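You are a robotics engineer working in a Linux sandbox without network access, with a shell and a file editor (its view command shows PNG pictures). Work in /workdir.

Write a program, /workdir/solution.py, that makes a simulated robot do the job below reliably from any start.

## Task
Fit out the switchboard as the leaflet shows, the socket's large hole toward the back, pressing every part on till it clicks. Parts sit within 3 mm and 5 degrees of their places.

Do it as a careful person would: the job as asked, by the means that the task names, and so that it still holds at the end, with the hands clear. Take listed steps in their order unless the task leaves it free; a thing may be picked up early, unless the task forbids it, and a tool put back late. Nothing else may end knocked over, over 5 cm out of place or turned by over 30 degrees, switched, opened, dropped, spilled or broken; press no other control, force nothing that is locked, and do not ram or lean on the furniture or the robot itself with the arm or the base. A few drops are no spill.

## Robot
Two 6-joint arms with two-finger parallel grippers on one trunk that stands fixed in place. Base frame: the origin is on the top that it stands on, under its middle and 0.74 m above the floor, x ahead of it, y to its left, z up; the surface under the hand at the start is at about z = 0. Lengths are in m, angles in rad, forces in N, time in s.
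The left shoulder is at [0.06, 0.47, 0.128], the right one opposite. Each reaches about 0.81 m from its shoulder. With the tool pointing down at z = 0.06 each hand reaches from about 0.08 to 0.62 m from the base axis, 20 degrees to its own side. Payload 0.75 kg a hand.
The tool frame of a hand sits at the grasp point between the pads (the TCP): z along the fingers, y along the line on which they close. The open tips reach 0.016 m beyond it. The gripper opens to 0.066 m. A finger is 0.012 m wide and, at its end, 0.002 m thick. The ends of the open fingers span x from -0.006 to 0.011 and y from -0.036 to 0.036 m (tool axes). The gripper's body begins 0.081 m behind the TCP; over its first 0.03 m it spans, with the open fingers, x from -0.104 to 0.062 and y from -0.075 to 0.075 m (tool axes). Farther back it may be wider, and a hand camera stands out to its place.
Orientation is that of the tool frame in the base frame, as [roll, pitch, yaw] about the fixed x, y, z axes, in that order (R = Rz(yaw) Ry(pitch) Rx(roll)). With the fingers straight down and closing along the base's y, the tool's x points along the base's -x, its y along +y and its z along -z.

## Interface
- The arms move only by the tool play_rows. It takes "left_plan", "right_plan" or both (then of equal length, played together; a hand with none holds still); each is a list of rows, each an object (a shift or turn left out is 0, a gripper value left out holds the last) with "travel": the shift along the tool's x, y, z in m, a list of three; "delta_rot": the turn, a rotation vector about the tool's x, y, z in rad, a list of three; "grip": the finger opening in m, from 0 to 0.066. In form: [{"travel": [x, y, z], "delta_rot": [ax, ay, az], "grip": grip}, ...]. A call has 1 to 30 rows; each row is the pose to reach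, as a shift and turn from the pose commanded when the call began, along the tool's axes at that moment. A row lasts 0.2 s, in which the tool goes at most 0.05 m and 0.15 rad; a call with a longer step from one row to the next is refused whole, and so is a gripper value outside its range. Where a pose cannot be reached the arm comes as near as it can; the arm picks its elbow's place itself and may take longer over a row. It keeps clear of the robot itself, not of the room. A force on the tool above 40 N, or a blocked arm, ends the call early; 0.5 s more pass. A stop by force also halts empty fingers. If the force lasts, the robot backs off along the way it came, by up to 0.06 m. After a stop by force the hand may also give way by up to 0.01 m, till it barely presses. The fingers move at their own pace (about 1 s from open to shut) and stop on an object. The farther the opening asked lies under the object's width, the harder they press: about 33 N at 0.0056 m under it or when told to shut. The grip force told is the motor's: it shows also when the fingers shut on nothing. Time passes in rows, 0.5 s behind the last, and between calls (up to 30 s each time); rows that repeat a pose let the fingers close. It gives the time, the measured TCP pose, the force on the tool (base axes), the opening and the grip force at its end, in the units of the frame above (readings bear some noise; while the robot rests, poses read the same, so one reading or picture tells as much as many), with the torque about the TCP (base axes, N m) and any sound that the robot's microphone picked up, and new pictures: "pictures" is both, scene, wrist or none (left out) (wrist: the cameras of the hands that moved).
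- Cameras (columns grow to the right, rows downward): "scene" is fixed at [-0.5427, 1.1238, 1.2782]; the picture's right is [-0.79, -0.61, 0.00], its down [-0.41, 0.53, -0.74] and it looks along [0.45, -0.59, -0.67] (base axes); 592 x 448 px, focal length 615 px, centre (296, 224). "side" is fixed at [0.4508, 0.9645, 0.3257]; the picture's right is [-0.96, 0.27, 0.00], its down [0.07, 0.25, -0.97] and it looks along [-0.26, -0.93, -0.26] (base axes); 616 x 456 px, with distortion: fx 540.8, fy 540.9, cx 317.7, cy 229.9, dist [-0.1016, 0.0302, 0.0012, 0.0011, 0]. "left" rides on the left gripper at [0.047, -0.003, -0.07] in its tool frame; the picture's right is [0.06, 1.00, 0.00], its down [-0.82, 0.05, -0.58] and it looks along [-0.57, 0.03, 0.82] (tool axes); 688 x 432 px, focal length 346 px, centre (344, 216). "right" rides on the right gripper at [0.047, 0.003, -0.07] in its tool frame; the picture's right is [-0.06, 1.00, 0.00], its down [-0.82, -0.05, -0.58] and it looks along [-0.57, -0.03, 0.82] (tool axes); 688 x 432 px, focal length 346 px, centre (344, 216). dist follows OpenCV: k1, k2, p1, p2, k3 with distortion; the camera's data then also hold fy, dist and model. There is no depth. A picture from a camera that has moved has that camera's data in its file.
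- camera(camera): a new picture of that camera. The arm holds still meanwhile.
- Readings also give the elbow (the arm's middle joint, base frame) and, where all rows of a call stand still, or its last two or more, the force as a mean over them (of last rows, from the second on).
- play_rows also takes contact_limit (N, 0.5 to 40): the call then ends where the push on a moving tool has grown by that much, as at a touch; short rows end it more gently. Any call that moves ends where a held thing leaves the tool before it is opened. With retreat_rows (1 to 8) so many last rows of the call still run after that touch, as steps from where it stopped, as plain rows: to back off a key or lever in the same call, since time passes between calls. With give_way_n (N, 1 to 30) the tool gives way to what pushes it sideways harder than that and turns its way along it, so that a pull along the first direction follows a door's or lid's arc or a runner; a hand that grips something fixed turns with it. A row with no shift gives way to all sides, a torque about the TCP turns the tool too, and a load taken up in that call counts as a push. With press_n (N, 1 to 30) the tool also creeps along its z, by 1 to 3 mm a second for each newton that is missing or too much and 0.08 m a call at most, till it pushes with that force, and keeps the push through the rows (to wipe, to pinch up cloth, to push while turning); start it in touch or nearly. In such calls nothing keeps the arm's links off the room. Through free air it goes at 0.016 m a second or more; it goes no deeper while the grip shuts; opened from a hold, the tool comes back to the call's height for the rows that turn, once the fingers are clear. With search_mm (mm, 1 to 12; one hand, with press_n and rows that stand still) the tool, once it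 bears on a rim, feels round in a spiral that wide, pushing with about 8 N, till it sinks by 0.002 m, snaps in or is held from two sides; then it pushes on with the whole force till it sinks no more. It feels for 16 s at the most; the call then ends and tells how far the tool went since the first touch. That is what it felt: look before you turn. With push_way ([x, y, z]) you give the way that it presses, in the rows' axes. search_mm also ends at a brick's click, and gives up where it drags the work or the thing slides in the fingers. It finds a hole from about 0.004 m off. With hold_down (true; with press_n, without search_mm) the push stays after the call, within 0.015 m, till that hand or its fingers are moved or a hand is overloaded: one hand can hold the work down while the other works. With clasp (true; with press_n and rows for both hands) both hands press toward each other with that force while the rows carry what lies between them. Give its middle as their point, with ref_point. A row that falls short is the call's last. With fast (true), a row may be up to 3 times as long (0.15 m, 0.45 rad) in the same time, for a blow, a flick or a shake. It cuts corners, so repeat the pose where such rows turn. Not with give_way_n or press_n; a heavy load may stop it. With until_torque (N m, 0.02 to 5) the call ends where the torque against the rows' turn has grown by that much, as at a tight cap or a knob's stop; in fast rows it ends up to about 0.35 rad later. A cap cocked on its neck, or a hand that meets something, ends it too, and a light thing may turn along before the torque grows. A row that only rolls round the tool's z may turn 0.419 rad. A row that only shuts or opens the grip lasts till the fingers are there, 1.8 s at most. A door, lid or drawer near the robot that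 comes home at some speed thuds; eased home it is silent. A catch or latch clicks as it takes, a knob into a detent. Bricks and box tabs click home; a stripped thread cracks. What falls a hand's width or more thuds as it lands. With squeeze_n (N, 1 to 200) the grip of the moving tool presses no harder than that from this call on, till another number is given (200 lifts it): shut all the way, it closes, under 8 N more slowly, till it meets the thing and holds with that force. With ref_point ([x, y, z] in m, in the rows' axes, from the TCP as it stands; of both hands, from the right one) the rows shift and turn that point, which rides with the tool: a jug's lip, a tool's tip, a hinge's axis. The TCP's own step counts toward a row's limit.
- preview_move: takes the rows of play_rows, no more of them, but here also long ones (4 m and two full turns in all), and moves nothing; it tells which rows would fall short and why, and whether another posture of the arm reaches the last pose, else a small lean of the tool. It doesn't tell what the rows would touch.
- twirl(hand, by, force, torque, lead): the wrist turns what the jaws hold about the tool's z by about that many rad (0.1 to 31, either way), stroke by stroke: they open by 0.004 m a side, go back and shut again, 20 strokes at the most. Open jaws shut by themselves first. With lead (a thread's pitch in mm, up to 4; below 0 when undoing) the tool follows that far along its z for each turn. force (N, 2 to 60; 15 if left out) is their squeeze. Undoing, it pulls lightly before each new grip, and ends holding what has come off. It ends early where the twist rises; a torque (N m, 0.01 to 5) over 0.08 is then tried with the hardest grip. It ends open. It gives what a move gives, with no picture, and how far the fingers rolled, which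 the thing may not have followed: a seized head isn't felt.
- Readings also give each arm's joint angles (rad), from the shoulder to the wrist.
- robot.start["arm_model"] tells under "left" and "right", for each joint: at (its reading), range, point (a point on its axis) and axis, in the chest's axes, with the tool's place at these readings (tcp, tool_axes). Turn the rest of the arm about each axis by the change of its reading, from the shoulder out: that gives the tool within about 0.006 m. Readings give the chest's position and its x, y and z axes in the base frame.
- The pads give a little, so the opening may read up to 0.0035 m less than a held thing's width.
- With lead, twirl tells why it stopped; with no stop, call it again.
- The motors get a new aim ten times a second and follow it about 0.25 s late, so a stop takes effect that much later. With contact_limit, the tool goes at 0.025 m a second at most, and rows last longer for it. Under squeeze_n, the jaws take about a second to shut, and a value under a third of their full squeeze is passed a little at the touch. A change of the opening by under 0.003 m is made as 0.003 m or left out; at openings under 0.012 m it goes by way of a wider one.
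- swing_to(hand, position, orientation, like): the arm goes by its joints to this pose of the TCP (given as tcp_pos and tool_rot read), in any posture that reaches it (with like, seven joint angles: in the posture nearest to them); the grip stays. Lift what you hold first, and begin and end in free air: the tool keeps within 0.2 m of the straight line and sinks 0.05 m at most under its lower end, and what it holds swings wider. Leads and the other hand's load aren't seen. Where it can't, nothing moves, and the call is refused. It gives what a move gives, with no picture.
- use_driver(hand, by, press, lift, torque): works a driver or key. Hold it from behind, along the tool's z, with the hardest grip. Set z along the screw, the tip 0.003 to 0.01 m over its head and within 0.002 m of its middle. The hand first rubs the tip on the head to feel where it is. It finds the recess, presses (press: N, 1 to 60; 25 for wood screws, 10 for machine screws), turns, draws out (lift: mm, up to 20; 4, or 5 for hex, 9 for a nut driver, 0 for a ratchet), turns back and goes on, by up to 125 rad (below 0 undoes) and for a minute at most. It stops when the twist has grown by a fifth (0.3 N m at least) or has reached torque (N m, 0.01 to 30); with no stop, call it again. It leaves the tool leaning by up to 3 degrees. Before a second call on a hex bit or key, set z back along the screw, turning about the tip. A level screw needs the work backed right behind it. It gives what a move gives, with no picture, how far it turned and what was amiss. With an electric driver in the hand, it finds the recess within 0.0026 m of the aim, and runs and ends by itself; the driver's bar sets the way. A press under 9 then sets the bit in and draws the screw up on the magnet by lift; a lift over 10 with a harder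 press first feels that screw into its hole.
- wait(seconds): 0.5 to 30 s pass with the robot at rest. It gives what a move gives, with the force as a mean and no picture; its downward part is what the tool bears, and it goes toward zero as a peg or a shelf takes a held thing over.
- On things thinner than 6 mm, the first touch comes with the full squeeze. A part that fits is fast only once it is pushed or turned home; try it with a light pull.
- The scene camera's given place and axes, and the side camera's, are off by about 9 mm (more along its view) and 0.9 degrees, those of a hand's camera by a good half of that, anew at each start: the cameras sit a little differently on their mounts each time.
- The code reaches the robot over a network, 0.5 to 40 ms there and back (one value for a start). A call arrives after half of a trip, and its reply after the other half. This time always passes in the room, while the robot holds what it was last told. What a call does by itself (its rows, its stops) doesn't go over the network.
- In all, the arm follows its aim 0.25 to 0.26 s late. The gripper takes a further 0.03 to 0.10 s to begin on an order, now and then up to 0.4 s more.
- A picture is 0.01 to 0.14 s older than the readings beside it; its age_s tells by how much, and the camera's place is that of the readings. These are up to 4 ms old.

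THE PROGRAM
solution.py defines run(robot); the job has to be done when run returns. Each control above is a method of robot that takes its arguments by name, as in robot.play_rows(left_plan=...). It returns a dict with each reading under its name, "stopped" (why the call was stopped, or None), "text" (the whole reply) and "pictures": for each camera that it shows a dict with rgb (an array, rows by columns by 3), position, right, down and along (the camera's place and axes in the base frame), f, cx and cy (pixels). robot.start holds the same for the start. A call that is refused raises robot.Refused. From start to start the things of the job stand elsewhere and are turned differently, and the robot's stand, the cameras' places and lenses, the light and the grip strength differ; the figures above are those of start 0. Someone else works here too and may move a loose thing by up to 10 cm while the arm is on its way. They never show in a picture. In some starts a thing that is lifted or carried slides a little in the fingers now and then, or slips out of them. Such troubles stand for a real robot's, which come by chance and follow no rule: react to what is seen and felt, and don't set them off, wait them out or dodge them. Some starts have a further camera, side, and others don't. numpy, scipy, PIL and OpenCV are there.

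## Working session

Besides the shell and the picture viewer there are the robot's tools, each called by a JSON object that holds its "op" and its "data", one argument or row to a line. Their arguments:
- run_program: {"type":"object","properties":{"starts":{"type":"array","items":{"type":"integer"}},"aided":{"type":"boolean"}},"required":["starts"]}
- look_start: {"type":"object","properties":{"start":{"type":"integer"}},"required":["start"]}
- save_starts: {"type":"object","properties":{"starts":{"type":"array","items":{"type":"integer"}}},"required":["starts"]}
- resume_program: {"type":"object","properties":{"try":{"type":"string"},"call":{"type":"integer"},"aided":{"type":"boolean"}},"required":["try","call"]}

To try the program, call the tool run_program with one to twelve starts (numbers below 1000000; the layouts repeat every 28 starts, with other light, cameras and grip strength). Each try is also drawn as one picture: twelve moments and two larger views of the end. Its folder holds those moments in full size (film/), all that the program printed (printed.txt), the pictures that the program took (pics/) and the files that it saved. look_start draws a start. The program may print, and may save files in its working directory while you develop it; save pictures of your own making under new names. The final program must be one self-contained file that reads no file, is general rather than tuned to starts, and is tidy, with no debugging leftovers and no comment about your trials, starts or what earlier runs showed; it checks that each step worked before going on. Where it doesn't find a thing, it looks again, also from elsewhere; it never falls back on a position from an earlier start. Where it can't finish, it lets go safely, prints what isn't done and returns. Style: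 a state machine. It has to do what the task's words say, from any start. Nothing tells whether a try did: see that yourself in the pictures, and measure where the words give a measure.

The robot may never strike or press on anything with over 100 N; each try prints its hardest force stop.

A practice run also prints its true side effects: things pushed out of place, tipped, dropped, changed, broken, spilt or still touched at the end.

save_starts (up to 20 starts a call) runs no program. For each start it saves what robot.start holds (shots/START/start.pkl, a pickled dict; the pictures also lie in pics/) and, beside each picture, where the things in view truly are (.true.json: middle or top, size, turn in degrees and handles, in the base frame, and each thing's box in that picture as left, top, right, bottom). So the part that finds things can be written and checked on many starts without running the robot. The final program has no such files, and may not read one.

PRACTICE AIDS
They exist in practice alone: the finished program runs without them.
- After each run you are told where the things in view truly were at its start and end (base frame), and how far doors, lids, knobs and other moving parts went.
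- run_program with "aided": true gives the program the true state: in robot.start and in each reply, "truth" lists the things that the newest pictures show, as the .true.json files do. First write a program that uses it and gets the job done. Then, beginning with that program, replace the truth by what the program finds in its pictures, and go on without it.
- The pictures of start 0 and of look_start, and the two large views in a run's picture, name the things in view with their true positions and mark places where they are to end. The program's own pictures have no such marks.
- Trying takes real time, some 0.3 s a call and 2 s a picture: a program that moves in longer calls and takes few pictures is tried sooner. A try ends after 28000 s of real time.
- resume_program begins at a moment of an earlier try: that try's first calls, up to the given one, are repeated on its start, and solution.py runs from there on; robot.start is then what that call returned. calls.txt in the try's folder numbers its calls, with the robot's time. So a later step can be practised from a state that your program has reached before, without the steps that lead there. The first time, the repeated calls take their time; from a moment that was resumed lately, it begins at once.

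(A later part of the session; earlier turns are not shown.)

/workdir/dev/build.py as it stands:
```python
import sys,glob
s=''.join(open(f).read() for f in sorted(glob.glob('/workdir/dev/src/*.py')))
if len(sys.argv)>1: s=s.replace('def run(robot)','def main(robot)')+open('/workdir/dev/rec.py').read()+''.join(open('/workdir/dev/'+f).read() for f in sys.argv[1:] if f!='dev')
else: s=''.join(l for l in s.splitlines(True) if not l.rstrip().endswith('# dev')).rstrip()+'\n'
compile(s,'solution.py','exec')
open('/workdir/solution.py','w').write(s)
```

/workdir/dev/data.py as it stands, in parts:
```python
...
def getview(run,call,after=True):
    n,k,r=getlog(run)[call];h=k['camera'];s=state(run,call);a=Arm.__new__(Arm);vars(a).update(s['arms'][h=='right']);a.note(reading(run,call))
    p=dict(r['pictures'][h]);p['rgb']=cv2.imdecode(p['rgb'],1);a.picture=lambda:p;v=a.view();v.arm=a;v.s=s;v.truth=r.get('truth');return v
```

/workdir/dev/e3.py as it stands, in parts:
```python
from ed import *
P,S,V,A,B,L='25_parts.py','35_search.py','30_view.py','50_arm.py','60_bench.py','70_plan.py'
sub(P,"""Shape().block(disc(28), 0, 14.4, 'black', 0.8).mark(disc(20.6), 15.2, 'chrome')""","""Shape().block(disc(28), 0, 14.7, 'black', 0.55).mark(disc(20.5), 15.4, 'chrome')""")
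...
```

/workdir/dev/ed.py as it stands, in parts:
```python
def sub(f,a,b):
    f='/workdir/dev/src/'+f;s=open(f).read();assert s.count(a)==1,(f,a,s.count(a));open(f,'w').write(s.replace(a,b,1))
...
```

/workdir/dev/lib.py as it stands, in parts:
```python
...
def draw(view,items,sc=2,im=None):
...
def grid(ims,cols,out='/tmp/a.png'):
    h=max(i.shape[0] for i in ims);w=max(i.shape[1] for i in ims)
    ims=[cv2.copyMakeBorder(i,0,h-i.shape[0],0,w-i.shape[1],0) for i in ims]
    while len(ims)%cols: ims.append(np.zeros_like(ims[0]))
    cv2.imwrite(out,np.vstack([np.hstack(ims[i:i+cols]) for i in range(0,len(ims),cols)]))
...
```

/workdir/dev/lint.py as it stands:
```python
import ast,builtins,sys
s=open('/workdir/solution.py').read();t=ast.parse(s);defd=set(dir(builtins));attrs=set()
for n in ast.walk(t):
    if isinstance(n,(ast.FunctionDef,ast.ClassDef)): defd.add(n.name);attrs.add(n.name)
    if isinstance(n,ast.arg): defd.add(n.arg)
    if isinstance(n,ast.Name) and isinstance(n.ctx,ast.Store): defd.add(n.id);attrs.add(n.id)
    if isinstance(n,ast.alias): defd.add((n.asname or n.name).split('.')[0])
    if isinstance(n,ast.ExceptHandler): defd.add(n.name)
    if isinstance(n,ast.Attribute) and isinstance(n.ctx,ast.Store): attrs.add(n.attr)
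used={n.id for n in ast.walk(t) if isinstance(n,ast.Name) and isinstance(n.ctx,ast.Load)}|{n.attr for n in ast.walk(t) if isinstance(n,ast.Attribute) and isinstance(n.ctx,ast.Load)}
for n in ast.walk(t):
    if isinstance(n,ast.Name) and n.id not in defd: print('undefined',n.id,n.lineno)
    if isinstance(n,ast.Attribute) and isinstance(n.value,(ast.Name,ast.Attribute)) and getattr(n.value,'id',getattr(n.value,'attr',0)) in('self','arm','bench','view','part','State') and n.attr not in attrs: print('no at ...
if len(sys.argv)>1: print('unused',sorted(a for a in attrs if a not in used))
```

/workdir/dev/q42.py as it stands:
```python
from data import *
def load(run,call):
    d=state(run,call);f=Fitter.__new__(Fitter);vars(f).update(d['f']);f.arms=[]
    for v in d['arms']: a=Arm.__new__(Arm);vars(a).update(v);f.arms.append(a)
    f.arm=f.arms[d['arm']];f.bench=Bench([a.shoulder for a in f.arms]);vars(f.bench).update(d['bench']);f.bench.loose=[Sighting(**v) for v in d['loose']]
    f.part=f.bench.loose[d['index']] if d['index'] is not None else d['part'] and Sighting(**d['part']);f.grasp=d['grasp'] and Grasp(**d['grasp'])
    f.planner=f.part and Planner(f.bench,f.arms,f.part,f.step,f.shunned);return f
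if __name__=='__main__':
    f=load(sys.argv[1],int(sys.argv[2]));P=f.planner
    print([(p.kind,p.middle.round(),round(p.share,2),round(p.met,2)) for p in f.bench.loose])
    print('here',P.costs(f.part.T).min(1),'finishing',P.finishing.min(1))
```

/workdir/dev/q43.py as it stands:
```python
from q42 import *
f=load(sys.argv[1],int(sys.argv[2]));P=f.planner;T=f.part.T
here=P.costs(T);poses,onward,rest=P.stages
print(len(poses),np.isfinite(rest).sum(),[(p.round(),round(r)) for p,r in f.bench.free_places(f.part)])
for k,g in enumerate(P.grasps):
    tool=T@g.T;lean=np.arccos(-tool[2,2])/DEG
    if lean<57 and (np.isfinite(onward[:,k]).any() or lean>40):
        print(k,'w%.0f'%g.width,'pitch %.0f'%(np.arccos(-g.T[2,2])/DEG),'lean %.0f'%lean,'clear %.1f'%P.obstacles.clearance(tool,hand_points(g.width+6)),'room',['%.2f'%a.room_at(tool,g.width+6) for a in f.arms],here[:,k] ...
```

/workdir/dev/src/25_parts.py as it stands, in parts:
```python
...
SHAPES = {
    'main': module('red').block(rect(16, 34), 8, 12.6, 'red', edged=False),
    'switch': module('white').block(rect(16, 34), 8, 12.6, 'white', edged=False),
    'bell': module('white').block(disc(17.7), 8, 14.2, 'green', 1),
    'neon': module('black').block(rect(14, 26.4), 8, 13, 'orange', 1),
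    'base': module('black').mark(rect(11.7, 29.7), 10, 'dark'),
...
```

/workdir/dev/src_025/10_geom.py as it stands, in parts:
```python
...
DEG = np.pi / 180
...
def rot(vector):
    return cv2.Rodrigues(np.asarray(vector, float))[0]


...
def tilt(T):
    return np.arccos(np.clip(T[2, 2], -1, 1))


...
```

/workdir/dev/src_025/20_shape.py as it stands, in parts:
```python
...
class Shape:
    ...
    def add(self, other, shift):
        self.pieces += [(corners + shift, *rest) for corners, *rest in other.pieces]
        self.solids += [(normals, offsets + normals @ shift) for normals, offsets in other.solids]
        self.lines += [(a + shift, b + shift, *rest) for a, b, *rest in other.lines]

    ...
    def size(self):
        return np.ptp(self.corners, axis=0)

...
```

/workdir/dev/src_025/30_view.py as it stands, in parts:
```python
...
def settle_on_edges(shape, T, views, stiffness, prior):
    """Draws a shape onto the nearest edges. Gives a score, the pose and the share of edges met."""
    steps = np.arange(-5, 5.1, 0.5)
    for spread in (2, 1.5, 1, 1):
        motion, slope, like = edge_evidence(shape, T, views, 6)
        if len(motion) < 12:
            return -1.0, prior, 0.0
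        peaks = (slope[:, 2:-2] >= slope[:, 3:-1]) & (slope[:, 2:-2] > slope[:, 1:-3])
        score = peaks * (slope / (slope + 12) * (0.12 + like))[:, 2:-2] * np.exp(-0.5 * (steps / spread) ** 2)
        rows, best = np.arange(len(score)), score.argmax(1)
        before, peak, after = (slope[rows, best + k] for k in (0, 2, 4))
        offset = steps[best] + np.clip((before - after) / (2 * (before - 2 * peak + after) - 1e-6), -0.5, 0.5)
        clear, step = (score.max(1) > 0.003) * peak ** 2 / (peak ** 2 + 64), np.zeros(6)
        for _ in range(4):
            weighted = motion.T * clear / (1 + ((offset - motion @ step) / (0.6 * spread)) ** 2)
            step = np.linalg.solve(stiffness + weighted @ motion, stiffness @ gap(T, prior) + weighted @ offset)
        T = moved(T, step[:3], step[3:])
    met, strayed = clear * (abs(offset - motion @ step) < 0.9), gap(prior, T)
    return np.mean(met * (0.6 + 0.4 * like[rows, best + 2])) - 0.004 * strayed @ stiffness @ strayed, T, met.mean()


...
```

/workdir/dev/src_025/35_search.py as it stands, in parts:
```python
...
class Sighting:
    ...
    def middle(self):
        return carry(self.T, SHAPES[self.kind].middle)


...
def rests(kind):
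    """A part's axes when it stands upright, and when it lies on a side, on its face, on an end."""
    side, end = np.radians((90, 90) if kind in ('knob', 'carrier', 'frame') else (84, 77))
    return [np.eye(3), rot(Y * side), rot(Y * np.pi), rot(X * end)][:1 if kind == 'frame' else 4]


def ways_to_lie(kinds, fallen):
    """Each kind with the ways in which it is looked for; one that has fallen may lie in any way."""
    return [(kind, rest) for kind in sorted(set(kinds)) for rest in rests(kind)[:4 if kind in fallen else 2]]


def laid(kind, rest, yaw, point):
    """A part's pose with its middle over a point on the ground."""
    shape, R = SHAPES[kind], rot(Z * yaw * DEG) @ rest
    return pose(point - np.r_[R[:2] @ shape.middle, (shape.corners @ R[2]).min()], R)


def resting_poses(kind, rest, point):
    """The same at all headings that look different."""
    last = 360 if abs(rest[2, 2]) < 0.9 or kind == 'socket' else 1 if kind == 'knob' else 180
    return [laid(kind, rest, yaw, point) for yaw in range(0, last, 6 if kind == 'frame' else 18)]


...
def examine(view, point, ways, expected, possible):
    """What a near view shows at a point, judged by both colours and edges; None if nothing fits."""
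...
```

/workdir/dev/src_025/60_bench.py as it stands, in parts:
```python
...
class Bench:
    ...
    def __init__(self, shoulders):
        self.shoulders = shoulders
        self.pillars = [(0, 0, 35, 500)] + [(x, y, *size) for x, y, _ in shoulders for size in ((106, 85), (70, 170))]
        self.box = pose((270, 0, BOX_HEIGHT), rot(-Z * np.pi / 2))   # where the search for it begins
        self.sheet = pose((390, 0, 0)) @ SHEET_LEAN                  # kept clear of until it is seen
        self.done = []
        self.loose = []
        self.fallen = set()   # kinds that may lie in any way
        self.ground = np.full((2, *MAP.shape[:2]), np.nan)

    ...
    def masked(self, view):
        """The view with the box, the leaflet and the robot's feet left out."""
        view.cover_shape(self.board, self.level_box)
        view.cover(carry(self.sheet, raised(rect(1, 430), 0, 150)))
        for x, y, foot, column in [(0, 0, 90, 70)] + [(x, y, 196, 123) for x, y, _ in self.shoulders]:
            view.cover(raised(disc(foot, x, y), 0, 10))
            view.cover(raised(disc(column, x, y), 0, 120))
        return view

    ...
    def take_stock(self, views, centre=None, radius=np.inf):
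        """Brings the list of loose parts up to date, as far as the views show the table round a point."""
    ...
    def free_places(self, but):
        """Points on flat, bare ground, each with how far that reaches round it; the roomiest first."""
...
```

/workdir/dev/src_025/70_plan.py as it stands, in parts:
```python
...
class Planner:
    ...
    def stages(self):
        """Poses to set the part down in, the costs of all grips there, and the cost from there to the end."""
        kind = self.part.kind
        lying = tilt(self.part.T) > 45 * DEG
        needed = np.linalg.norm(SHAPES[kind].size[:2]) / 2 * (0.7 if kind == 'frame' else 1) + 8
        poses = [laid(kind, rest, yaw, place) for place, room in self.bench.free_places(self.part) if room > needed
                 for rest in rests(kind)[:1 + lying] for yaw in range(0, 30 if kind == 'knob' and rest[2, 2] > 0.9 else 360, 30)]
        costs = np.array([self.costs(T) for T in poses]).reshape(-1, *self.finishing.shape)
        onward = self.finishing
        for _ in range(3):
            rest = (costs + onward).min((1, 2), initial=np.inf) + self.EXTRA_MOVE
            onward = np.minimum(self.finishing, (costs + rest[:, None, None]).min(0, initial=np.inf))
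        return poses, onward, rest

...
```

```bash
cd /workdir/dev; python3 - <<'E'
from ed import *
sub('70_plan.py',"""        kind = self.part.kind
        lying = tilt(self.part.T) > 45 * DEG
        needed = np.linalg.norm(SHAPES[kind].size[:2]) / 2 * (0.7 if kind == 'frame' else 1) + 8
        poses = [laid(kind, rest, yaw, place) for place, room in self.bench.free_places(self.part) if room > needed
                 for rest in rests(kind)[:1 + lying] for yaw in range(0, 30 if kind == 'knob' and rest[2, 2] > 0.9 else 360, 30)]
""","""        kind, up = self.part.kind, self.part.T[2, :3]
        present = np.argmax([abs(rest[2, :2]) @ abs(up[:2]) + rest[2, 2] * up[2] for rest in rests(kind)])
        ways = [rests(kind)[k] for k in sorted({0, min(present, 1), present})]
        needed = np.linalg.norm(SHAPES[kind].size[:2]) / 2 * (0.7 if kind == 'frame' else 1) + 8
        poses = [laid(kind, rest, yaw, place) for place, room in self.bench.free_places(self.part) if room > needed
                 for rest in ways for yaw in range(0, 30 if kind == 'knob' and abs(rest[2, 2]) > 0.9 else 360, 30)]
""")
sub('70_plan.py',"for _ in range(3):\n            rest","for _ in range(4):\n            rest")
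E
python3 build.py dev; python3 lint.py; time python3 q43.py 026_start51 365 | head -40; time python3 q43.py 026_start51 643 | head -30
```

```text
504 504 [(array([105, 150,   0]), 110), (array([105, 215,   0]), 110), (array([120,  85,   0]), 95), (array([130, -50,   0]), 85), (array([130,  20,   0]), 81), (array([  95, -220,    0]), 65), (array([160, 250,   0]), 60), (array([ 160, -190,    0]), 57), (array([ 160, -110,    0]), 56), (array([165, 175,   0]), 55), (array([ 265, -340,    6]), 50), (array([ 265, -275,    6]), 50), (array([255, 250,   6]), 40), (array([ 320, -160,    6]), 40)]
0 w45 pitch 180 lean 0 clear 0.7 room ['-1.00', '0.66'] [inf 4.5] [54.9 54.9]
1 w45 pitch 172 lean 8 clear 1.5 room ['-1.00', '0.62'] [inf 3.6] [55.1 54.9]
2 w45 pitch 165 lean 15 clear 2.1 room ['-1.00', '0.61'] [inf 3.3] [55.3 55.1]
3 w45 pitch 158 lean 23 clear 1.9 room ['-1.00', '0.62'] [inf 3.7] [55.6 55.4]
4 w45 pitch 150 lean 30 clear -1.2 room ['0.12', '0.65'] [13.  9.] [55.9 56. ]
5 w45 pitch 142 lean 38 clear -2.9 room ['0.20', '0.71'] [inf inf] [55.8 56.6]
6 w45 pitch 135 lean 45 clear -9.0 room ['0.25', '0.78'] [inf inf] [37.1 37. ]
7 w45 pitch 128 lean 53 clear -17.6 room ['0.29', '0.81'] [inf inf] [35.9 36. ]
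41 w45 pitch 128 lean 52 clear -9.3 room ['-1.00', '0.56'] [inf inf] [64.3 60.5]
42 w45 pitch 135 lean 45 clear -1.4 room ['-1.00', '0.60'] [ inf 10.7] [59.1 58.4]
43 w45 pitch 142 lean 37 clear -1.0 room ['-1.00', '0.65'] [inf  9.] [58.8 57.5]
44 w45 pitch 150 lean 30 clear -1.4 room ['-1.00', '0.68'] [inf 9.3] [55.4 55.4]
45 w45 pitch 157 lean 22 clear -2.5 room ['-1.00', '0.71'] [inf inf] [54.8 55.3]
46 w45 pitch 165 lean 15 clear -2.0 room ['-1.00', '0.73'] [inf inf] [55. 55.]
47 w45 pitch 172 lean 7 clear -0.6 room ['-1.00', '0.73'] [inf 6.5] [54.9 54.9]
48 w45 pitch 180 lean 0 clear 0.7 room ['-1.00', '0.67'] [inf 4.3] [54.1 53.9]
49 w45 pitch 172 lean 7 clear -0.6 room ['-1.00', '0.73'] [inf 6.7] [54.  53.9]
50 w45 pitch 165 lean 15 clear -2.3 room ['-1.00', '0.72'] [inf inf] [54.2 54. ]
51 w45 pitch 158 lean 22 clear -1.5 room ['-1.00', '0.70'] [inf inf] [54.5 54.3]
52 w45 pitch 150 lean 30 clear -0.8 room ['-1.00', '0.68'] [inf 8.1] [55.2 54.8]
53 w45 pitch 142 lean 37 clear -1.3 room ['-1.00', '0.65'] [inf 9.6] [56.3 55.5]
54 w45 pitch 135 lean 45 clear -4.9 room ['-1.00', '0.63'] [inf inf] [63.3 59.3]
55 w45 pitch 128 lean 52 clear -17.6 room ['-1.00', '0.60'] [inf inf] [inf inf]
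89 w45 pitch 128 lean 53 clear -10.8 room ['0.28', '0.62'] [inf inf] [36.1 35.8]
90 w45 pitch 135 lean 45 clear -5.9 room ['0.25', '0.73'] [inf inf] [56.6 56.6]
91 w45 pitch 142 lean 38 clear -2.0 room ['0.19', '0.71'] [inf inf] [55.8 55.8]
92 w45 pitch 150 lean 30 clear 0.8 room ['0.10', '0.65'] [13.4  5.3] [55.4 55.3]
93 w45 pitch 157 lean 23 clear 2.2 room ['-1.00', '0.62'] [inf 3.5] [55.  54.9]
94 w45 pitch 165 lean 15 clear 1.6 room ['-1.00', '0.61'] [inf 3.6] [54.6 54.5]
95 w45 pitch 172 lean 8 clear 1.6 room ['-1.00', '0.63'] [inf 3.5] [54.3 54.2]
96 w22 pitch 180 lean 0 clear 14.7 room ['-1.00', '0.67'] [inf 3.5] [58.3 58.5]
97 w22 pitch 172 lean 8 clear 14.2 room ['-1.00', '0.70'] [inf 3.5] [58.6 58.6]
98 w22 pitch 165 lean 15 clear 13.8 room ['-0.04', '0.64'] [inf 3.8] [59.  58.7]
99 w22 pitch 158 lean 23 clear 9.8 room ['0.20', '0.58'] [5.6 4.3] [59.3 59. ]
100 w22 pitch 150 lean 30 clear -5.1 room ['0.30', '0.52'] [inf inf] [60.1 59.5]
101 w22 pitch 142 lean 38 clear -15.7 room ['0.38', '0.41'] [inf inf] [61.1 60.1]
102 w22 pitch 135 lean 45 clear -18.2 room ['0.38', '0.25'] [inf inf] [62.6 64. ]
103 w22 pitch 128 lean 53 clear -22.2 room ['0.34', '0.10'] [inf inf] [inf inf]
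137 w22 pitch 128 lean 52 clear -6.4 room ['-1.00', '-0.34'] [inf inf] [63.6 67.7]
504 504 [(array([ 105, -230,    0]), 110), (array([ 105, -165,    0]), 110), (array([105, 140,   0]), 110), (array([105, 205,   0]), 110), (array([ 115, -100,    0]), 97), (array([115,  65,   0]), 80), (array([120, -35,   0]), 72), (array([290, 235,   6]), 71), (array([160, 240,   0]), 60), (array([165, 165,   0]), 52), (array([ 165, -205,    0]), 50), (array([ 170, -140,    0]), 50), (array([ 265, -315,    6]), 50), (array([265, 295,   6]), 50)]
0 w45 pitch 180 lean 0 clear -1.2 room ['-1.00', '0.66'] [inf 7.9] [53. 54.]
1 w45 pitch 172 lean 7 clear -0.7 room ['-1.00', '0.62'] [inf 6.8] [53. 54.]
2 w45 pitch 165 lean 15 clear -0.1 room ['-1.00', '0.60'] [inf 5.9] [53.1 54.2]
3 w45 pitch 158 lean 22 clear 0.5 room ['-1.00', '0.61'] [inf 5.3] [53.4 54.2]
4 w45 pitch 150 lean 30 clear -3.3 room ['0.13', '0.65'] [inf inf] [53.9 54.7]
5 w45 pitch 142 lean 37 clear -4.7 room ['0.21', '0.70'] [inf inf] [54.6 55.3]
6 w45 pitch 135 lean 45 clear -10.8 room ['0.26', '0.78'] [inf inf] [36.2 36.9]
7 w45 pitch 128 lean 52 clear -20.7 room ['0.29', '0.81'] [inf inf] [35.2 35.7]
41 w45 pitch 128 lean 53 clear -13.7 room ['-1.00', '0.56'] [inf inf] [57.5 61. ]
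42 w45 pitch 135 lean 45 clear -16.0 room ['-1.00', '0.60'] [inf inf] [55.5 57.8]
43 w45 pitch 142 lean 38 clear -3.9 room ['-1.00', '0.65'] [inf inf] [54.8 56.6]
44 w45 pitch 150 lean 30 clear -1.0 room ['-1.00', '0.68'] [inf 8.4] [54.1 55.2]
45 w45 pitch 157 lean 23 clear -2.3 room ['-1.00', '0.71'] [inf inf] [53.6 54.7]
46 w45 pitch 165 lean 15 clear -2.1 room ['-1.00', '0.73'] [inf inf] [53.1 54.3]
47 w45 pitch 172 lean 8 clear -1.7 room ['-1.00', '0.72'] [inf inf] [52.8 54.1]
48 w45 pitch 180 lean 0 clear -1.5 room ['-1.00', '0.66'] [inf inf] [52.8 53.8]
49 w45 pitch 172 lean 8 clear -2.0 room ['-1.00', '0.72'] [inf inf] [52.7 53.8]
50 w45 pitch 165 lean 15 clear -2.4 room ['-1.00', '0.72'] [inf inf] [52.9 53.9]
51 w45 pitch 158 lean 23 clear -1.2 room ['-1.00', '0.70'] [inf 8.4] [53.2 54.1]
52 w45 pitch 150 lean 30 clear -0.8 room ['-1.00', '0.68'] [inf  8.] [53.7 54.6]
53 w45 pitch 142 lean 38 clear -1.2 room ['-1.00', '0.65'] [inf 9.5] [54.3 55.5]
54 w45 pitch 135 lean 45 clear -5.4 room ['-1.00', '0.63'] [inf inf] [58.2 59.3]
55 w45 pitch 128 lean 53 clear -20.9 room ['-1.00', '0.60'] [inf inf] [inf inf]
89 w45 pitch 128 lean 52 clear -11.0 room ['0.29', '0.61'] [inf inf] [35.1 35.2]
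90 w45 pitch 135 lean 45 clear -9.2 room ['0.25', '0.73'] [inf inf] [55.2 56.8]
91 w45 pitch 142 lean 37 clear -3.3 room ['0.19', '0.70'] [inf inf] [54.7 55.9]
92 w45 pitch 150 lean 30 clear -2.3 room ['0.11', '0.65'] [inf inf] [54.3 55.2]
93 w45 pitch 157 lean 22 clear 0.2 room ['-1.00', '0.61'] [inf 5.7] [53.8 54.6]
94 w45 pitch 165 lean 15 clear -0.4 room ['-1.00', '0.60'] [inf 6.4] [53.3 54.2]
real	0m12.324s
user	0m12.209s
sys	0m0.178s

real	0m11.750s
user	0m11.739s
sys	0m0.086s
```

```bash
cd /workdir/dev; grep -n "close\|nothing\|TROUBLE\|LOST\|loose" ../runs/026_start54/notes.txt | tail -60 | cut -c1-260; cat v1.py
```

```text
572:[780]    loose frame(357,300 t2 0.39) frame(408,-363 t2 0.61) bell(259,-186 t7 0.71) switch(169,306 t91 0.65) carrier(295,418 t81 0.66) knob(298,-420 t11 0.69)
576:[783]    close switch [169.2 304.3  11.2] tilt 78 share 0.63 met 0.98 | true switch [-5.2 -0.3 -0.2] t84 y-75
590:[804]    close switch [281.5 189.3  19.7] tilt 0 share 0.85 met 0.99 | true switch [-6.5 -2.3  0.3] t0 y-153
620:[838]    close bell [ 260.9 -184.5   21.1] tilt 0 share 0.73 met 0.99 | true bell [-7.9 -3.5 -0.1] t0 y-90
649:[869]    close knob [ 299.5 -419.     7.7] tilt 0 share 0.80 met 0.90 | true knob [-7.5 -2.   0.3] t0 y-32
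658:[879] TROUBLE the knob has left the fingers
660:[881]    LOST at [ 302.5 -420.1   71.2]
662:[889]    loose frame(357,300 t2 0.39) frame(408,-363 t2 0.61) knob(299,-419 t4 0.80) carrier(295,418 t81 0.66)
666:[892]    close knob [ 299.8 -418.7    7.6] tilt 0 share 0.79 met 0.89 | true knob [-6.8 -2.3  0.4] t0 y-30
698:[929]    close carrier [296.4 419.4  10.8] tilt 90 share 0.50 met 0.77 | true carrier [-3.4 -3.4  0.2] t83 y90
709:[941] TROUBLE dropped
711:[943]    LOST at [266.2 242.6  70.5]
713:[951]    loose frame(355,303 t1 0.47) frame(408,-363 t2 0.61)
724:[984]    loose frame(355,302 t3 0.48) frame(411,-364 t2 0.33) carrier(261,220 t165 0.43) carrier(38,-25 t90 0.27) carrier(341,379 t164 0.25)
728:[988]    close carrier [263.9 216.5  16.2] tilt 180 share 0.63 met 0.93 | true carrier [-6.9 -2.5  0.8] t180 y-87
742:[1010]    close carrier [110.9 131.3   5.9] tilt 84 share 0.74 met 0.93 | true carrier [-6.9 -0.3  2.1] t90 y179
748:[1017] TROUBLE the fingers do not get down beside the carrier
753:[1023]    close carrier [109.9 127.9   2.1] tilt 78 share 0.76 met 0.94 | true carrier [-5.9  3.1  5.9] t90 y179
767:[1045]    close carrier [263.5 278.7   5.6] tilt 83 share 0.80 met 0.97 | true carrier [-3.5 -1.7  8.4] t90 y-119
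773:[1054] TROUBLE the fingers do not get down beside the carrier
778:[1059]    close carrier [264.4 278.5   8.7] tilt 84 share 0.72 met 0.83 | true carrier [-4.4 -1.5  5.3] t90 y-119
792:[1081]    close carrier [276.2 207.4   7.2] tilt 90 share 0.54 met 0.83 | true carrier [-7.2  1.6  6.8] t90 y32
798:[1090] TROUBLE the fingers do not get down beside the carrier
803:[1095]    close carrier [277.  209.7   4.8] tilt 84 share 0.76 met 0.94 | true carrier [-7.  -2.7  9.2] t90 y32
809:[1104] TROUBLE the fingers do not get down beside the carrier
814:[1112]    close carrier [ 27.  -33.5  13.3] tilt 10 share 0.19 met 0.73 | true bell [227.  -15.5  24.7] t0 y-90
816:[1112] TROUBLE no grip on the carrier leads to its place
821:[1119]    nothing None
822:[1119] TROUBLE the carrier is not where it was seen
825:[1129]    loose frame(355,303 t0 0.38) frame(411,-364 t2 0.33) carrier(275,209 t80 0.76) carrier(26,-33 t10 0.19)
836:[1142]    nothing None
837:[1142] TROUBLE the carrier is not where it was seen
840:[1153]    loose frame(355,303 t0 0.38) frame(411,-364 t2 0.33) carrier(275,209 t80 0.76) carrier(42,22 t90 0.41)
844:[1159]    close carrier [41.1 20.  21.5] tilt 89 share 0.23 met 0.78 | true switch [213.9  -2.   16.5] t0 y-90
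849:[1164] TROUBLE the carrier does not lie as it seemed to
854:[1171]    close carrier [41.1 18.9 14.1] tilt 21 share 0.23 met 0.63 | true switch [213.9  -0.9  23.9] t0 y-90
856:[1171] TROUBLE no grip on the carrier leads to its place
861:[1177]    close carrier [280.3 204.   11. ] tilt 90 share 0.66 met 0.78 | true carrier [-8.3 -0.   3. ] t90 y32
867:[1186] TROUBLE the fingers do not get down beside the carrier
872:[1191]    close carrier [280.5 204.2   8.8] tilt 85 share 0.75 met 0.82 | true carrier [-6.5 -2.2  5.2] t90 y32
886:[1213]    close carrier [129.3 152.    9.7] tilt 0 share 0.75 met 0.99 | true carrier [-7.3  0.   1.3] t0 y-2
929:[1261]    close frame [ 407.1 -362.6    8.2] tilt 1 share 0.40 met 0.67 | true frame [-7.1 -2.4  1.8] t4 y-54
960:[1296]    close frame [362.8 297.1   9.7] tilt 0 share 0.48 met 0.91 | true frame [-5.8 -3.1  1.3] t0 y-90
971:[1308] TROUBLE dropped
973:[1310]    LOST at [330.3 141.8 111.1]
975:[1318]    loose carrier(41,18 t21 0.23)
986:[1351]    loose frame(353,155 t5 0.35)
990:[1355]    nothing None
991:[1355] TROUBLE the frame is not where it was seen
994:[1364]    loose
1005:[1399]    loose
1016:[1433]    loose
1027:[1467]    loose frame(354,155 t2 0.27)
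1031:[1471]    nothing None
1032:[1471] TROUBLE the frame is not where it was seen
1035:[1481]    loose
1046:[1516]    loose frame(349,150 t4 0.33)
1050:[1520]    nothing None
1051:[1520] TROUBLE the frame is not where it was seen
1054:[1529]    loose
from data import *
run=sys.argv[1];ims=[]
for c in map(int,sys.argv[2:]):
    v=getview(run,c);s=state(run,c+1);b=s['bench'];B=board(tuple(b['done']));items=[];H=s['f']['hold']
    if H is not None:
        S=SHAPES[s['part']['kind']];v.screens=[(B,b['box'])];im=draw(v,[(S,v.arm.tool@H,'')],1.4);v.screens=[];v.cover_shape(S,v.arm.tool@H)
    else: im=draw(v,[(SHAPES[p['kind']],p['T'],p['kind']) for p in s['loose']],1.4)
    im=draw(v,[(B,b['box'],'')],1.4,im);cv2.putText(im,str(c),(5,20),0,.7,(0,255,255));ims.append(im)
grid(ims,2)
```

```bash
cd /workdir/dev; grep -n "camera" ../runs/026_start54/calls.txt | awk -F'[: ]+' '$2>=1105 && $2<=1160' | head; grep -n "camera" ../runs/026_start54/calls.txt | awk -F'[: ]+' '$2>=1305 && $2<=1360' | head -20; sed -n 1,3p ../runs/026_start54/calls.txt; sed -n 1,200p data.py | head -70
```

```text
1112:1112 2109.9 s camera
1119:1119 2131.5 s camera
1124:1124 2137.3 s camera
1126:1126 2143.1 s camera
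1129:1129 2151.4 s camera
1132:1132 2160.0 s camera
1134:1134 2165.1 s camera
1136:1136 2172.9 s camera
1142:1142 2191.6 s camera
1147:1147 2197.8 s camera
1305:1305 2526.7 s camera
1313:1313 2540.1 s camera
1315:1315 2545.1 s camera
1318:1318 2553.0 s camera
1320:1320 2558.2 s camera
1322:1322 2563.1 s camera
1324:1324 2569.5 s camera
1327:1327 2577.6 s camera
1329:1329 2580.6 s camera
1331:1331 2585.1 s camera
1333:1333 2590.8 s camera
1335:1335 2593.8 s camera
1337:1337 2597.8 s camera
1341:1341 2609.4 s camera
1343:1343 2612.8 s camera
1345:1345 2617.5 s camera
1347:1347 2622.1 s camera
1349:1349 2623.8 s camera
1351:1351 2628.0 s camera
1355:1355 2636.8 s camera
1 0.8 s swing_to
2 6.2 s play_rows
3 6.2 s camera
from lib import *
def campose(p): return pose(np.array(p['position'])*1e3,Rotation.from_matrix(np.array([p['right'],p['down'],p['along']]).T).as_matrix())
def toolpose(r,h): return pose(np.array(r[h+'_tcp_pos'])*1e3,Rotation.from_euler('xyz',r[h+'_tool_rot']).as_matrix())
def shoulder(st,h): return (np.array(st['arm_model'][h]['point'][1])+st['chest position'])*1e3
def boxtruth(st):
    b=[t for t in st['truth'] if t['name']=='switchboard box'][0]
    return pose(np.array(b['centre'])*1e3+(0,0,19),rot([0,0,np.radians(b['yaw'])]))
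def views(sel=None):
    CAL=pickle.load(open('/tmp/cal.pkl','rb'));cur=None
    for (f,h),(sh,M,cast,e,S) in CAL.items():
        if f!=cur: log=pickle.load(open(f,'rb'));cur=f
        st=log[0][2];W=boxtruth(st);G=np.eye(4)
        if S:
            B=true_tool(sh,S[0][0],e)@S[0][1];a=np.arctan2(*(W[:3,3]-sh)[1::-1])-np.arctan2(*(B[:3,3]-sh)[1::-1])
            e=e.copy();e[0]-=a
        for i,(n,k,r) in enumerate(log):
            if h not in r.get('pictures',{}) or i==0 or r[h+'_opening']<.06 or ('21' in f and i>54) or (sel and not sel(f,h,i)): continue
            tool=true_tool(sh,joints_for(sh,toolpose(r,h)),e);v=View(r['pictures'][h],tool@M,cast);cover_fingers(v,tool,r[h+'_opening']*1e3)
            v.tag=f'{f[12:-8]}{h[0]}{i}';v.truth=[t for t in r.get('truth',[]) if t['name'] in NAMES];v.box=W;v.tool=tool;v.cal=bool(S)
            yield v
def mkview(o):
    v=View(dict(rgb=o['rgb'],f=345.9,cx=344,cy=216),o['cam'],o['cast']);v.blind=o['blind'].astype(np.uint8);return v
def crop(v,S,T,txt='',n=250):
    u=v.pixels(carry(T,S.corners));c=(u.min(0)+u.max(0))/2;k=n/(np.ptp(u,axis=0).max()*1.2)
    M=np.array([[k,0,n/2-k*c[0]],[0,k,n/2-k*c[1]]]);im=cv2.warpAffine((255*(v.rgb[:,:,::-1]/255)**.75).astype(np.uint8),M,(n,n),flags=cv2.INTER_CUBIC)
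    P=edge_spots(S,T,v,4/k)[0]
    for q in v.pixels(P)@M[:,:2].T+M[:,2]: cv2.circle(im,tuple(q.round().astype(int)),0,(255,0,255),-1)
    cv2.putText(im,txt,(2,12),0,.42,(0,255,255));return im
def rundir(r): return sorted(glob.glob('/workdir/runs/%s*'%r),key=len)[0]
def readlog(f,pics=True):
    out=[]
    with open(f if f.endswith('.pkl') else rundir(f)+'/log.pkl','rb') as h:
        while True:
            try: n,k,r=pickle.load(h)
            except (EOFError,pickle.UnpicklingError): return out
            if pics:
                for p in r.get('pictures',{}).values(): p['rgb']=cv2.imdecode(p['rgb'],1)
            out.append((n,k,r))

def state(run,call):
    """The latest checkpoint at or before a call."""
    d=rundir(run);fs=sorted(glob.glob(d+'/states/*.pkl'),key=lambda f:(int(os.path.basename(f).split('_')[0]),os.path.getmtime(f)))
    return pickle.load(open([f for f in fs if int(os.path.basename(f).split('_')[0])<=call][-1],'rb'))
_logs={}
def getlog(run):
    if run not in _logs: _logs[run]={r['call']:(n,k,r) for n,k,r in readlog(run,False)}
    return _logs[run]
def reading(run,call):
    L=getlog(run)
    while 'left_tcp_pos' not in L[call][2]: call-=1
    return L[call][2]
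def getview(run,call,after=True):
    n,k,r=getlog(run)[call];h=k['camera'];s=state(run,call);a=Arm.__new__(Arm);vars(a).update(s['arms'][h=='right']);a.note(reading(run,call))
    p=dict(r['pictures'][h]);p['rgb']=cv2.imdecode(p['rgb'],1);a.picture=lambda:p;v=a.view();v.arm=a;v.s=s;v.truth=r.get('truth');return v
```

```bash
cd /workdir/dev; python3 v1.py 026_start54 1112 1159 1313 1315 1318 1355
```

```text
(no output)
```

View /tmp/a.png

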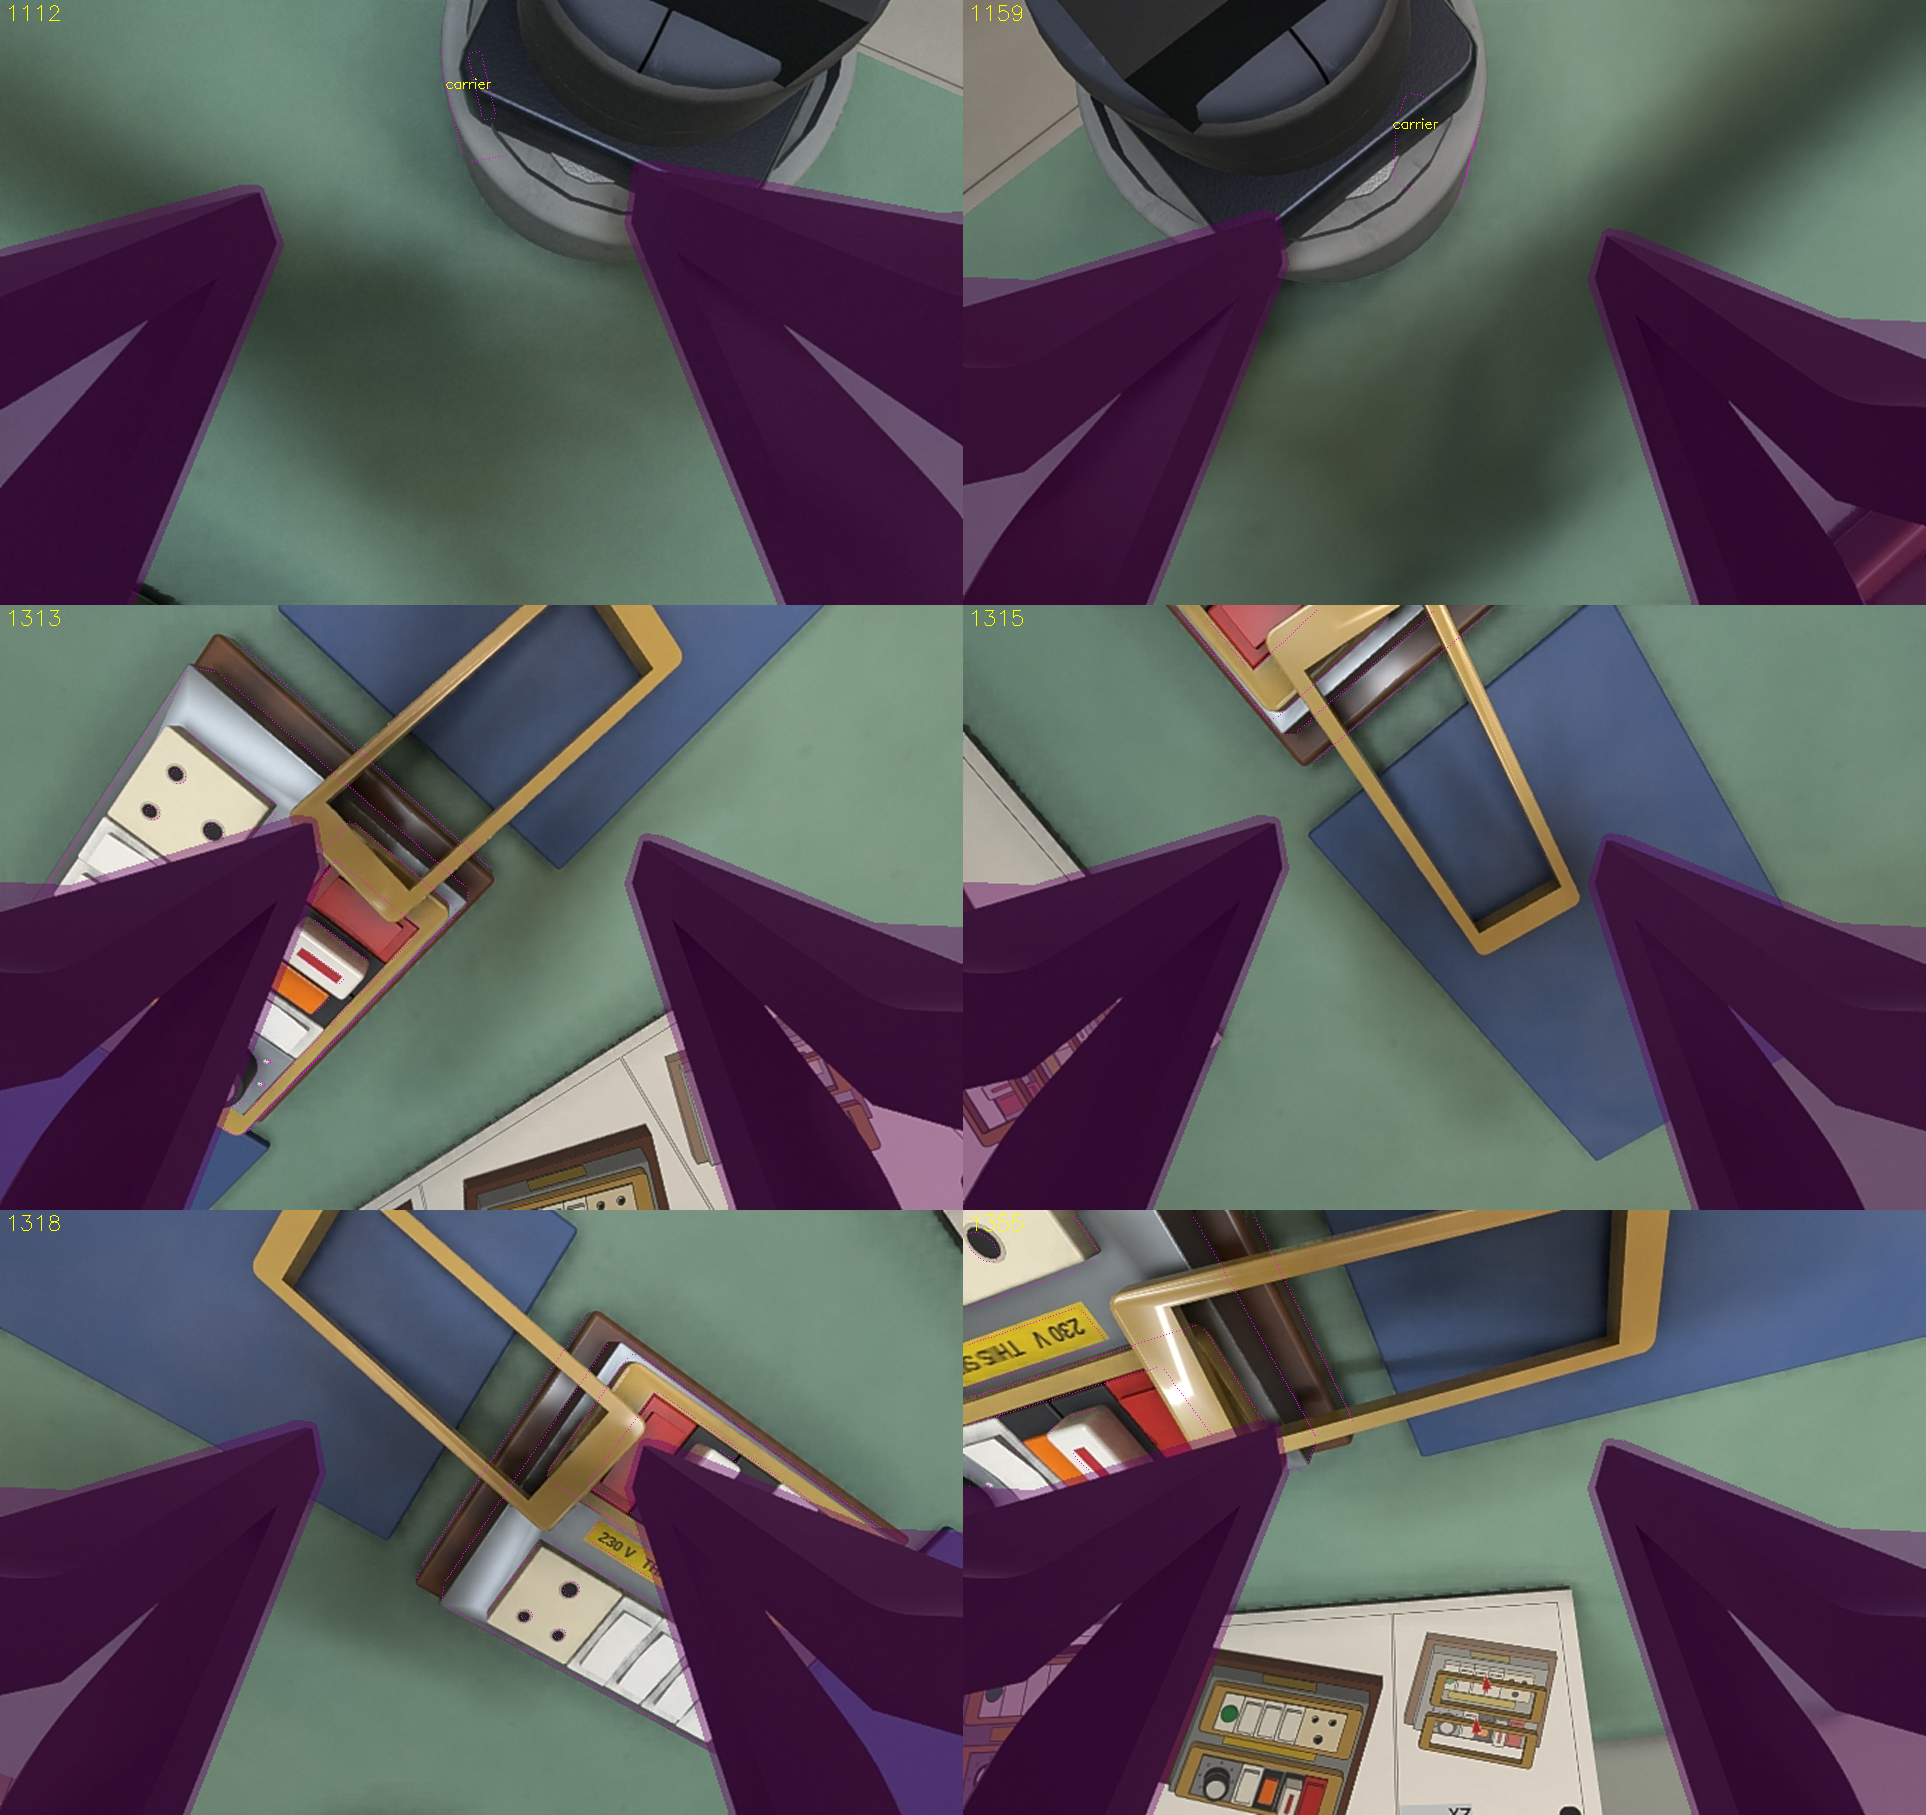

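```bash
cd /workdir/dev; python3 - <<'E'
from ed import *
sub('60_bench.py',"""        self.pillars = [(0, 0, 35, 500)] + [(x, y, *size) for x, y, _ in shoulders for size in ((106, 85), (70, 170))]
""","""        self.pillars = [(0, 0, 35, 500), (0, 0, 52, 45)]   # the robot's trunk and feet: x, y, radius and top
        self.pillars += [(x, y, *size) for x, y, _ in shoulders for size in ((106, 85), (70, 170))]
""")
sub('60_bench.py',"[(0, 0, 90, 70)]","[(0, 0, 100, 94)]")
sub('35_search.py',"""    return [(kind, rest) for kind in sorted(set(kinds)) for rest in rests(kind)[:4 if kind in fallen else 2]]
""","""    ways = [(kind, rest) for kind in sorted(set(kinds)) for rest in rests(kind)[:4 if kind in fallen else 2]]
    leaning = [rot(Y * 16 * DEG), rot(X * 35 * DEG)] if 'frame' in kinds and 'frame' in fallen else []
    return ways + [('frame', axes) for axes in leaning]
""")
sub('35_search.py',"abs(rest[2, 2]) < 0.9 or kind == 'socket'","abs(rest[2, 2]) < 0.99 or kind == 'socket'")
E
cat > q45.py <<'E'
from q42 import *
run='026_start54'
for c in (1313,1315,1318):
    f=load(run,1310);b=f.bench;b.fallen.add('frame');b.loose=[];v=getview(run,c);t0=time.time()
    b.take_stock([b.masked(v)],np.array([330,141,0.]),170)
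    print(c,[(p.kind,p.middle.round(),round(tilt(p.T)/DEG),round(p.share,2)) for p in b.loose],time.time()-t0)
print([ (t['centre'],t.get('tilt')) for t in v.truth if 'frame' in t['name']])
v=getview(run,1355);t0=time.time()
for pt in ([353,155,3.],[330,155,3.]):
  p=examine(b.masked(v),np.array(pt),[w for w in b.ways if w[0]=='frame'],'frame',b.is_possible)
  print(p and (p.middle,tilt(p.T)/DEG,p.share,p.met),time.time()-t0)
grid([draw(getview(run,1355),[(SHAPES['frame'],p.T,'')],1.4)],1)
E
python3 q45.py
```

```text
1313 [('frame', array([331., 157.,  30.]), 16, np.float64(0.27))] 0.48008275032043457
1315 [] 0.40305542945861816
1318 [('frame', array([331., 157.,  30.]), 16, np.float64(0.29))] 0.4417898654937744
[([0.324, 0.154, 0.034], 16), ([0.331, 0.007, 0.043], 0)]
(array([334.34, 156.55,  23.97]), np.float64(23.325474115872233), np.float64(0.21114148987258669), np.float64(0.6388059060107)) 0.576444149017334
(array([331.32, 157.16,  33.1 ]), np.float64(15.514688530827025), np.float64(0.2428929608894456), np.float64(0.958114791113971)) 1.4702558517456055
```

```bash
cd /workdir/dev; (timeout 560 python3 p3.py 0 1 2 3 4 5 6 7 8 9 10 11 12 13 > /tmp/p3a.txt & timeout 560 python3 p3.py 14 15 16 17 18 19 20 21 22 23 24 25 26 27 > /tmp/p3b.txt; wait); cat /tmp/p3a.txt /tmp/p3b.txt | cut -c1-330; cat drop2.py
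```

```text
0 79s 6swit r0.32l(39 c16>45 @280,210 t0) r0.49l(0 c26>0) | 8swit r0.58r(16 c11>36 @283,-294 t84) r0.65r(39 c10>45 @330,-215 t0) r0.51r(0 c20>0) | 10knob r0.14r(22 c9>22) | 11carr r0.61l(0 c14>0 @296,213 t90) r0.49l(38 c13>52 @300,215 t0) r0.42l(0 c21>0)
1 88s 0main r0.33l(18 c9>2 @108,150 t84) r0.44l(39 c10>45 @110,150 t0) r0.49l(0 c22>0) | 4regu r0.16r(15 c8>15) | 6swit r0.27l!(20 c8>16 @111,215 t84) r0.44l(39 c10>45 @110,150 t0) r0.51l(0 c22>0) | 7swit r0.33l(27 c15>45 @110,150 t0) r0.45l(0 c22>0) | 8swit r0.61r(13 c6>13 @163,-155 t84) r0.69r(39 c10>45 @325,-195 t0) r0.50r(0 
2 49s 6swit r0.43l(32 c16>52 @105,130 t0) r0.49l(0 c22>0) | 9bell r0.37r(13 c3>13 @269,-175 t84) r0.52r(46 c15>38 @270,-175 t0) r0.57r(0 c28>0)
3 34s 5sock r0.11l(15 c8>15) | 6swit r0.41l(7 c15>6 @265,211 t84) r0.41l(46 c11>38 @265,210 t0) r0.49l(0 c13>0) | 10knob r0.15r(15 c9>15)
4 53s 6swit r0.25l(6 c17>6 @278,210 t84) r0.47l(46 c15>38 @280,210 t0) r0.49l(0 c17>0) | 10knob r0.06r(22 c6>22) | 11carr r0.54l(0 c14>0 @291,283 t90) r0.49l(38 c11>52 @300,215 t0) r0.42l(0 c21>0)
5 62s 4regu r0.15r(15 c5>15) | 6swit r0.13l(27 c8>21 @163,155 t84) r0.49l(39 c10>45 @105,130 t0) r0.49l(0 c22>0) | 8swit r0.15r(21 c12>29 @321,-245 t84) r0.70r(39 c11>45 @330,-180 t0) r0.51r(0 c16>0)
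6 36s 0main r0.59l(39 c10>45 @330,225 t0) r0.50l(0 c16>0) | 6swit r0.12l(23 c6>17 @296,240 t84) r0.49l(39 c13>45 @105,130 t0) r0.49l(0 c22>0) | 10knob r0.15r(22 c9>22)
7 97s 0main r0.12l!(16 c8>16 @103,195 t84) r0.49l(39 c10>45 @105,130 t0) r0.50l(0 c22>0) | 6swit r0.32l(1 c16>6 @163,155 t84) r0.49l(39 c10>45 @105,130 t0) r0.49l(0 c22>0) | 8swit r0.53r(17 c7>13 @298,-259 t84) r0.66r(39 c16>45 @170,-140 t0) r0.51r(0 c20>0) | 9bell r0.39r(12 c14>29 @299,-254 t84) r0.59r(39 c16>45 @290,-190 t0) r
14 56s 6swit r0.07l(35 c0>45 @165,155 t0) r0.49l(0 c22>0) | 8swit r0.61r(16 c15>13 @330,-201 t84) r0.70r(46 c12>38 @330,-200 t0) r0.51r(0 c16>0) | 10knob r0.15r(22 c9>22)
15 73s 0main r0.18l(39 c8>45 @95,135 t0) r0.57l(0 c22>0) | 4regu r0.06r(23 c8>22) | 6swit r0.24l!(21 c7>16 @250,246 t84) r0.37l(39 c15>45 @250,245 t0) r0.52l(0 c28>0) | 9bell r0.62r(39 c9>45 @215,-170 t0) r0.62r(0 c28>0)
16 83s 0main r0.20l(39 c6>45 @165,155 t0) r0.50l(0 c22>0) | 6swit r0.19l(39 c16>45 @105,130 t0) r0.49l(0 c22>0) | 8swit r0.65r(22 c2>21 @298,-209 t84) r0.76r(39 c15>45 @300,-210 t0) r0.51r(0 c28>0) | 9bell r0.57r(16 c12>13 @299,-224 t84) r0.66r(39 c16>45 @170,-140 t0) r0.57r(0 c20>0) | 10knob r0.11r(22 c7>22)
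17 48s 0main r0.15l(6 c0>6 @108,150 t84) r0.44l(39 c10>45 @110,150 t0) r0.52l(0 c22>0) | 6swit r0.42l(39 c5>45 @110,150 t0) r0.51l(0 c22>0) | 10knob r0.13r(22 c9>22)
18 63s 8swit r0.62r(16 c11>13 @265,-276 t84) r0.45r(39 c13>45 @105,-140 t0) r0.51r(0 c22>0) | 11carr r0.21l(23 c7>23 @296,213 t90) r0.49l(38 c13>52 @300,215 t0) r0.42l(0 c21>0)
19 71s 0main r0.48l(2 c15>2 @163,155 t84) r0.49l(39 c10>45 @105,130 t0) r0.50l(0 c22>0) | 6swit r0.43l(32 c16>52 @105,130 t0) r0.49l(0 c22>0) | 8swit r0.55r(12 c11>36 @106,-190 t84) r0.62r(39 c10>45 @330,-200 t0) r0.51r(0 c16>0)
20 3s 10knob r0.13r(15 c9>15)
21 118s 0main r0.29l(6 c13>6 @163,155 t84) r0.49l(39 c10>45 @105,130 t0) r0.50l(0 c22>0) | 4regu r0.08r!(38 c9>38 @165,-205 t0) r0.42r(0 c19>0) | 6swit r0.07l(23 c1>44 @106,195 t84) r0.49l(39 c10>45 @105,130 t0) r0.49l(0 c22>0) | 8swit r0.65r(10 c6>21 @103,-165 t84) r0.70r(39 c10>45 @325,-225 t0) r0.51r(0 c24>0) | 11carr r0.39l(
_cp = checkpoint; _dropped = set(); _rng = np.random.default_rng(int(time.time() * 1e3) % 100000 + os.getpid()); _armed = []
def _drop(f):
    a = f.arm; a.grip(f.width + 4); a.grip(0); log('   FORCED DROP', f.part.kind, a.opening, a.tool[:3, 3], 'tilt %.0f' % (tilt(a.tool @ f.hold) / DEG))
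def checkpoint(f, state):
    _armed.clear()
    if state is State.CARRY and f.step not in _dropped and _rng.random() < 0.25:
        _dropped.add(f.step); _drop(f)
    elif state in (State.ALIGN, State.SET_DOWN) and f.step not in _dropped and _rng.random() < 0.25:
        _dropped.add(f.step); _armed.append(f)
    _cp(f, state)
_follow = Arm.follow
def follow(a, path, grip=None):
    if _armed:
        f = _armed.pop(); _follow(a, path[:max(1, int(len(path) * _rng.uniform(0.1, 0.85)))], grip); _drop(f); raise Trouble('dropped')
    _follow(a, path, grip)
Arm.follow = follow
```

```bash
cd /workdir/dev; grep -c FAIL /tmp/p3a.txt /tmp/p3b.txt; python3 build.py drop2.py; python3 lint.py
```

```text
/tmp/p3a.txt:0
/tmp/p3b.txt:0
```

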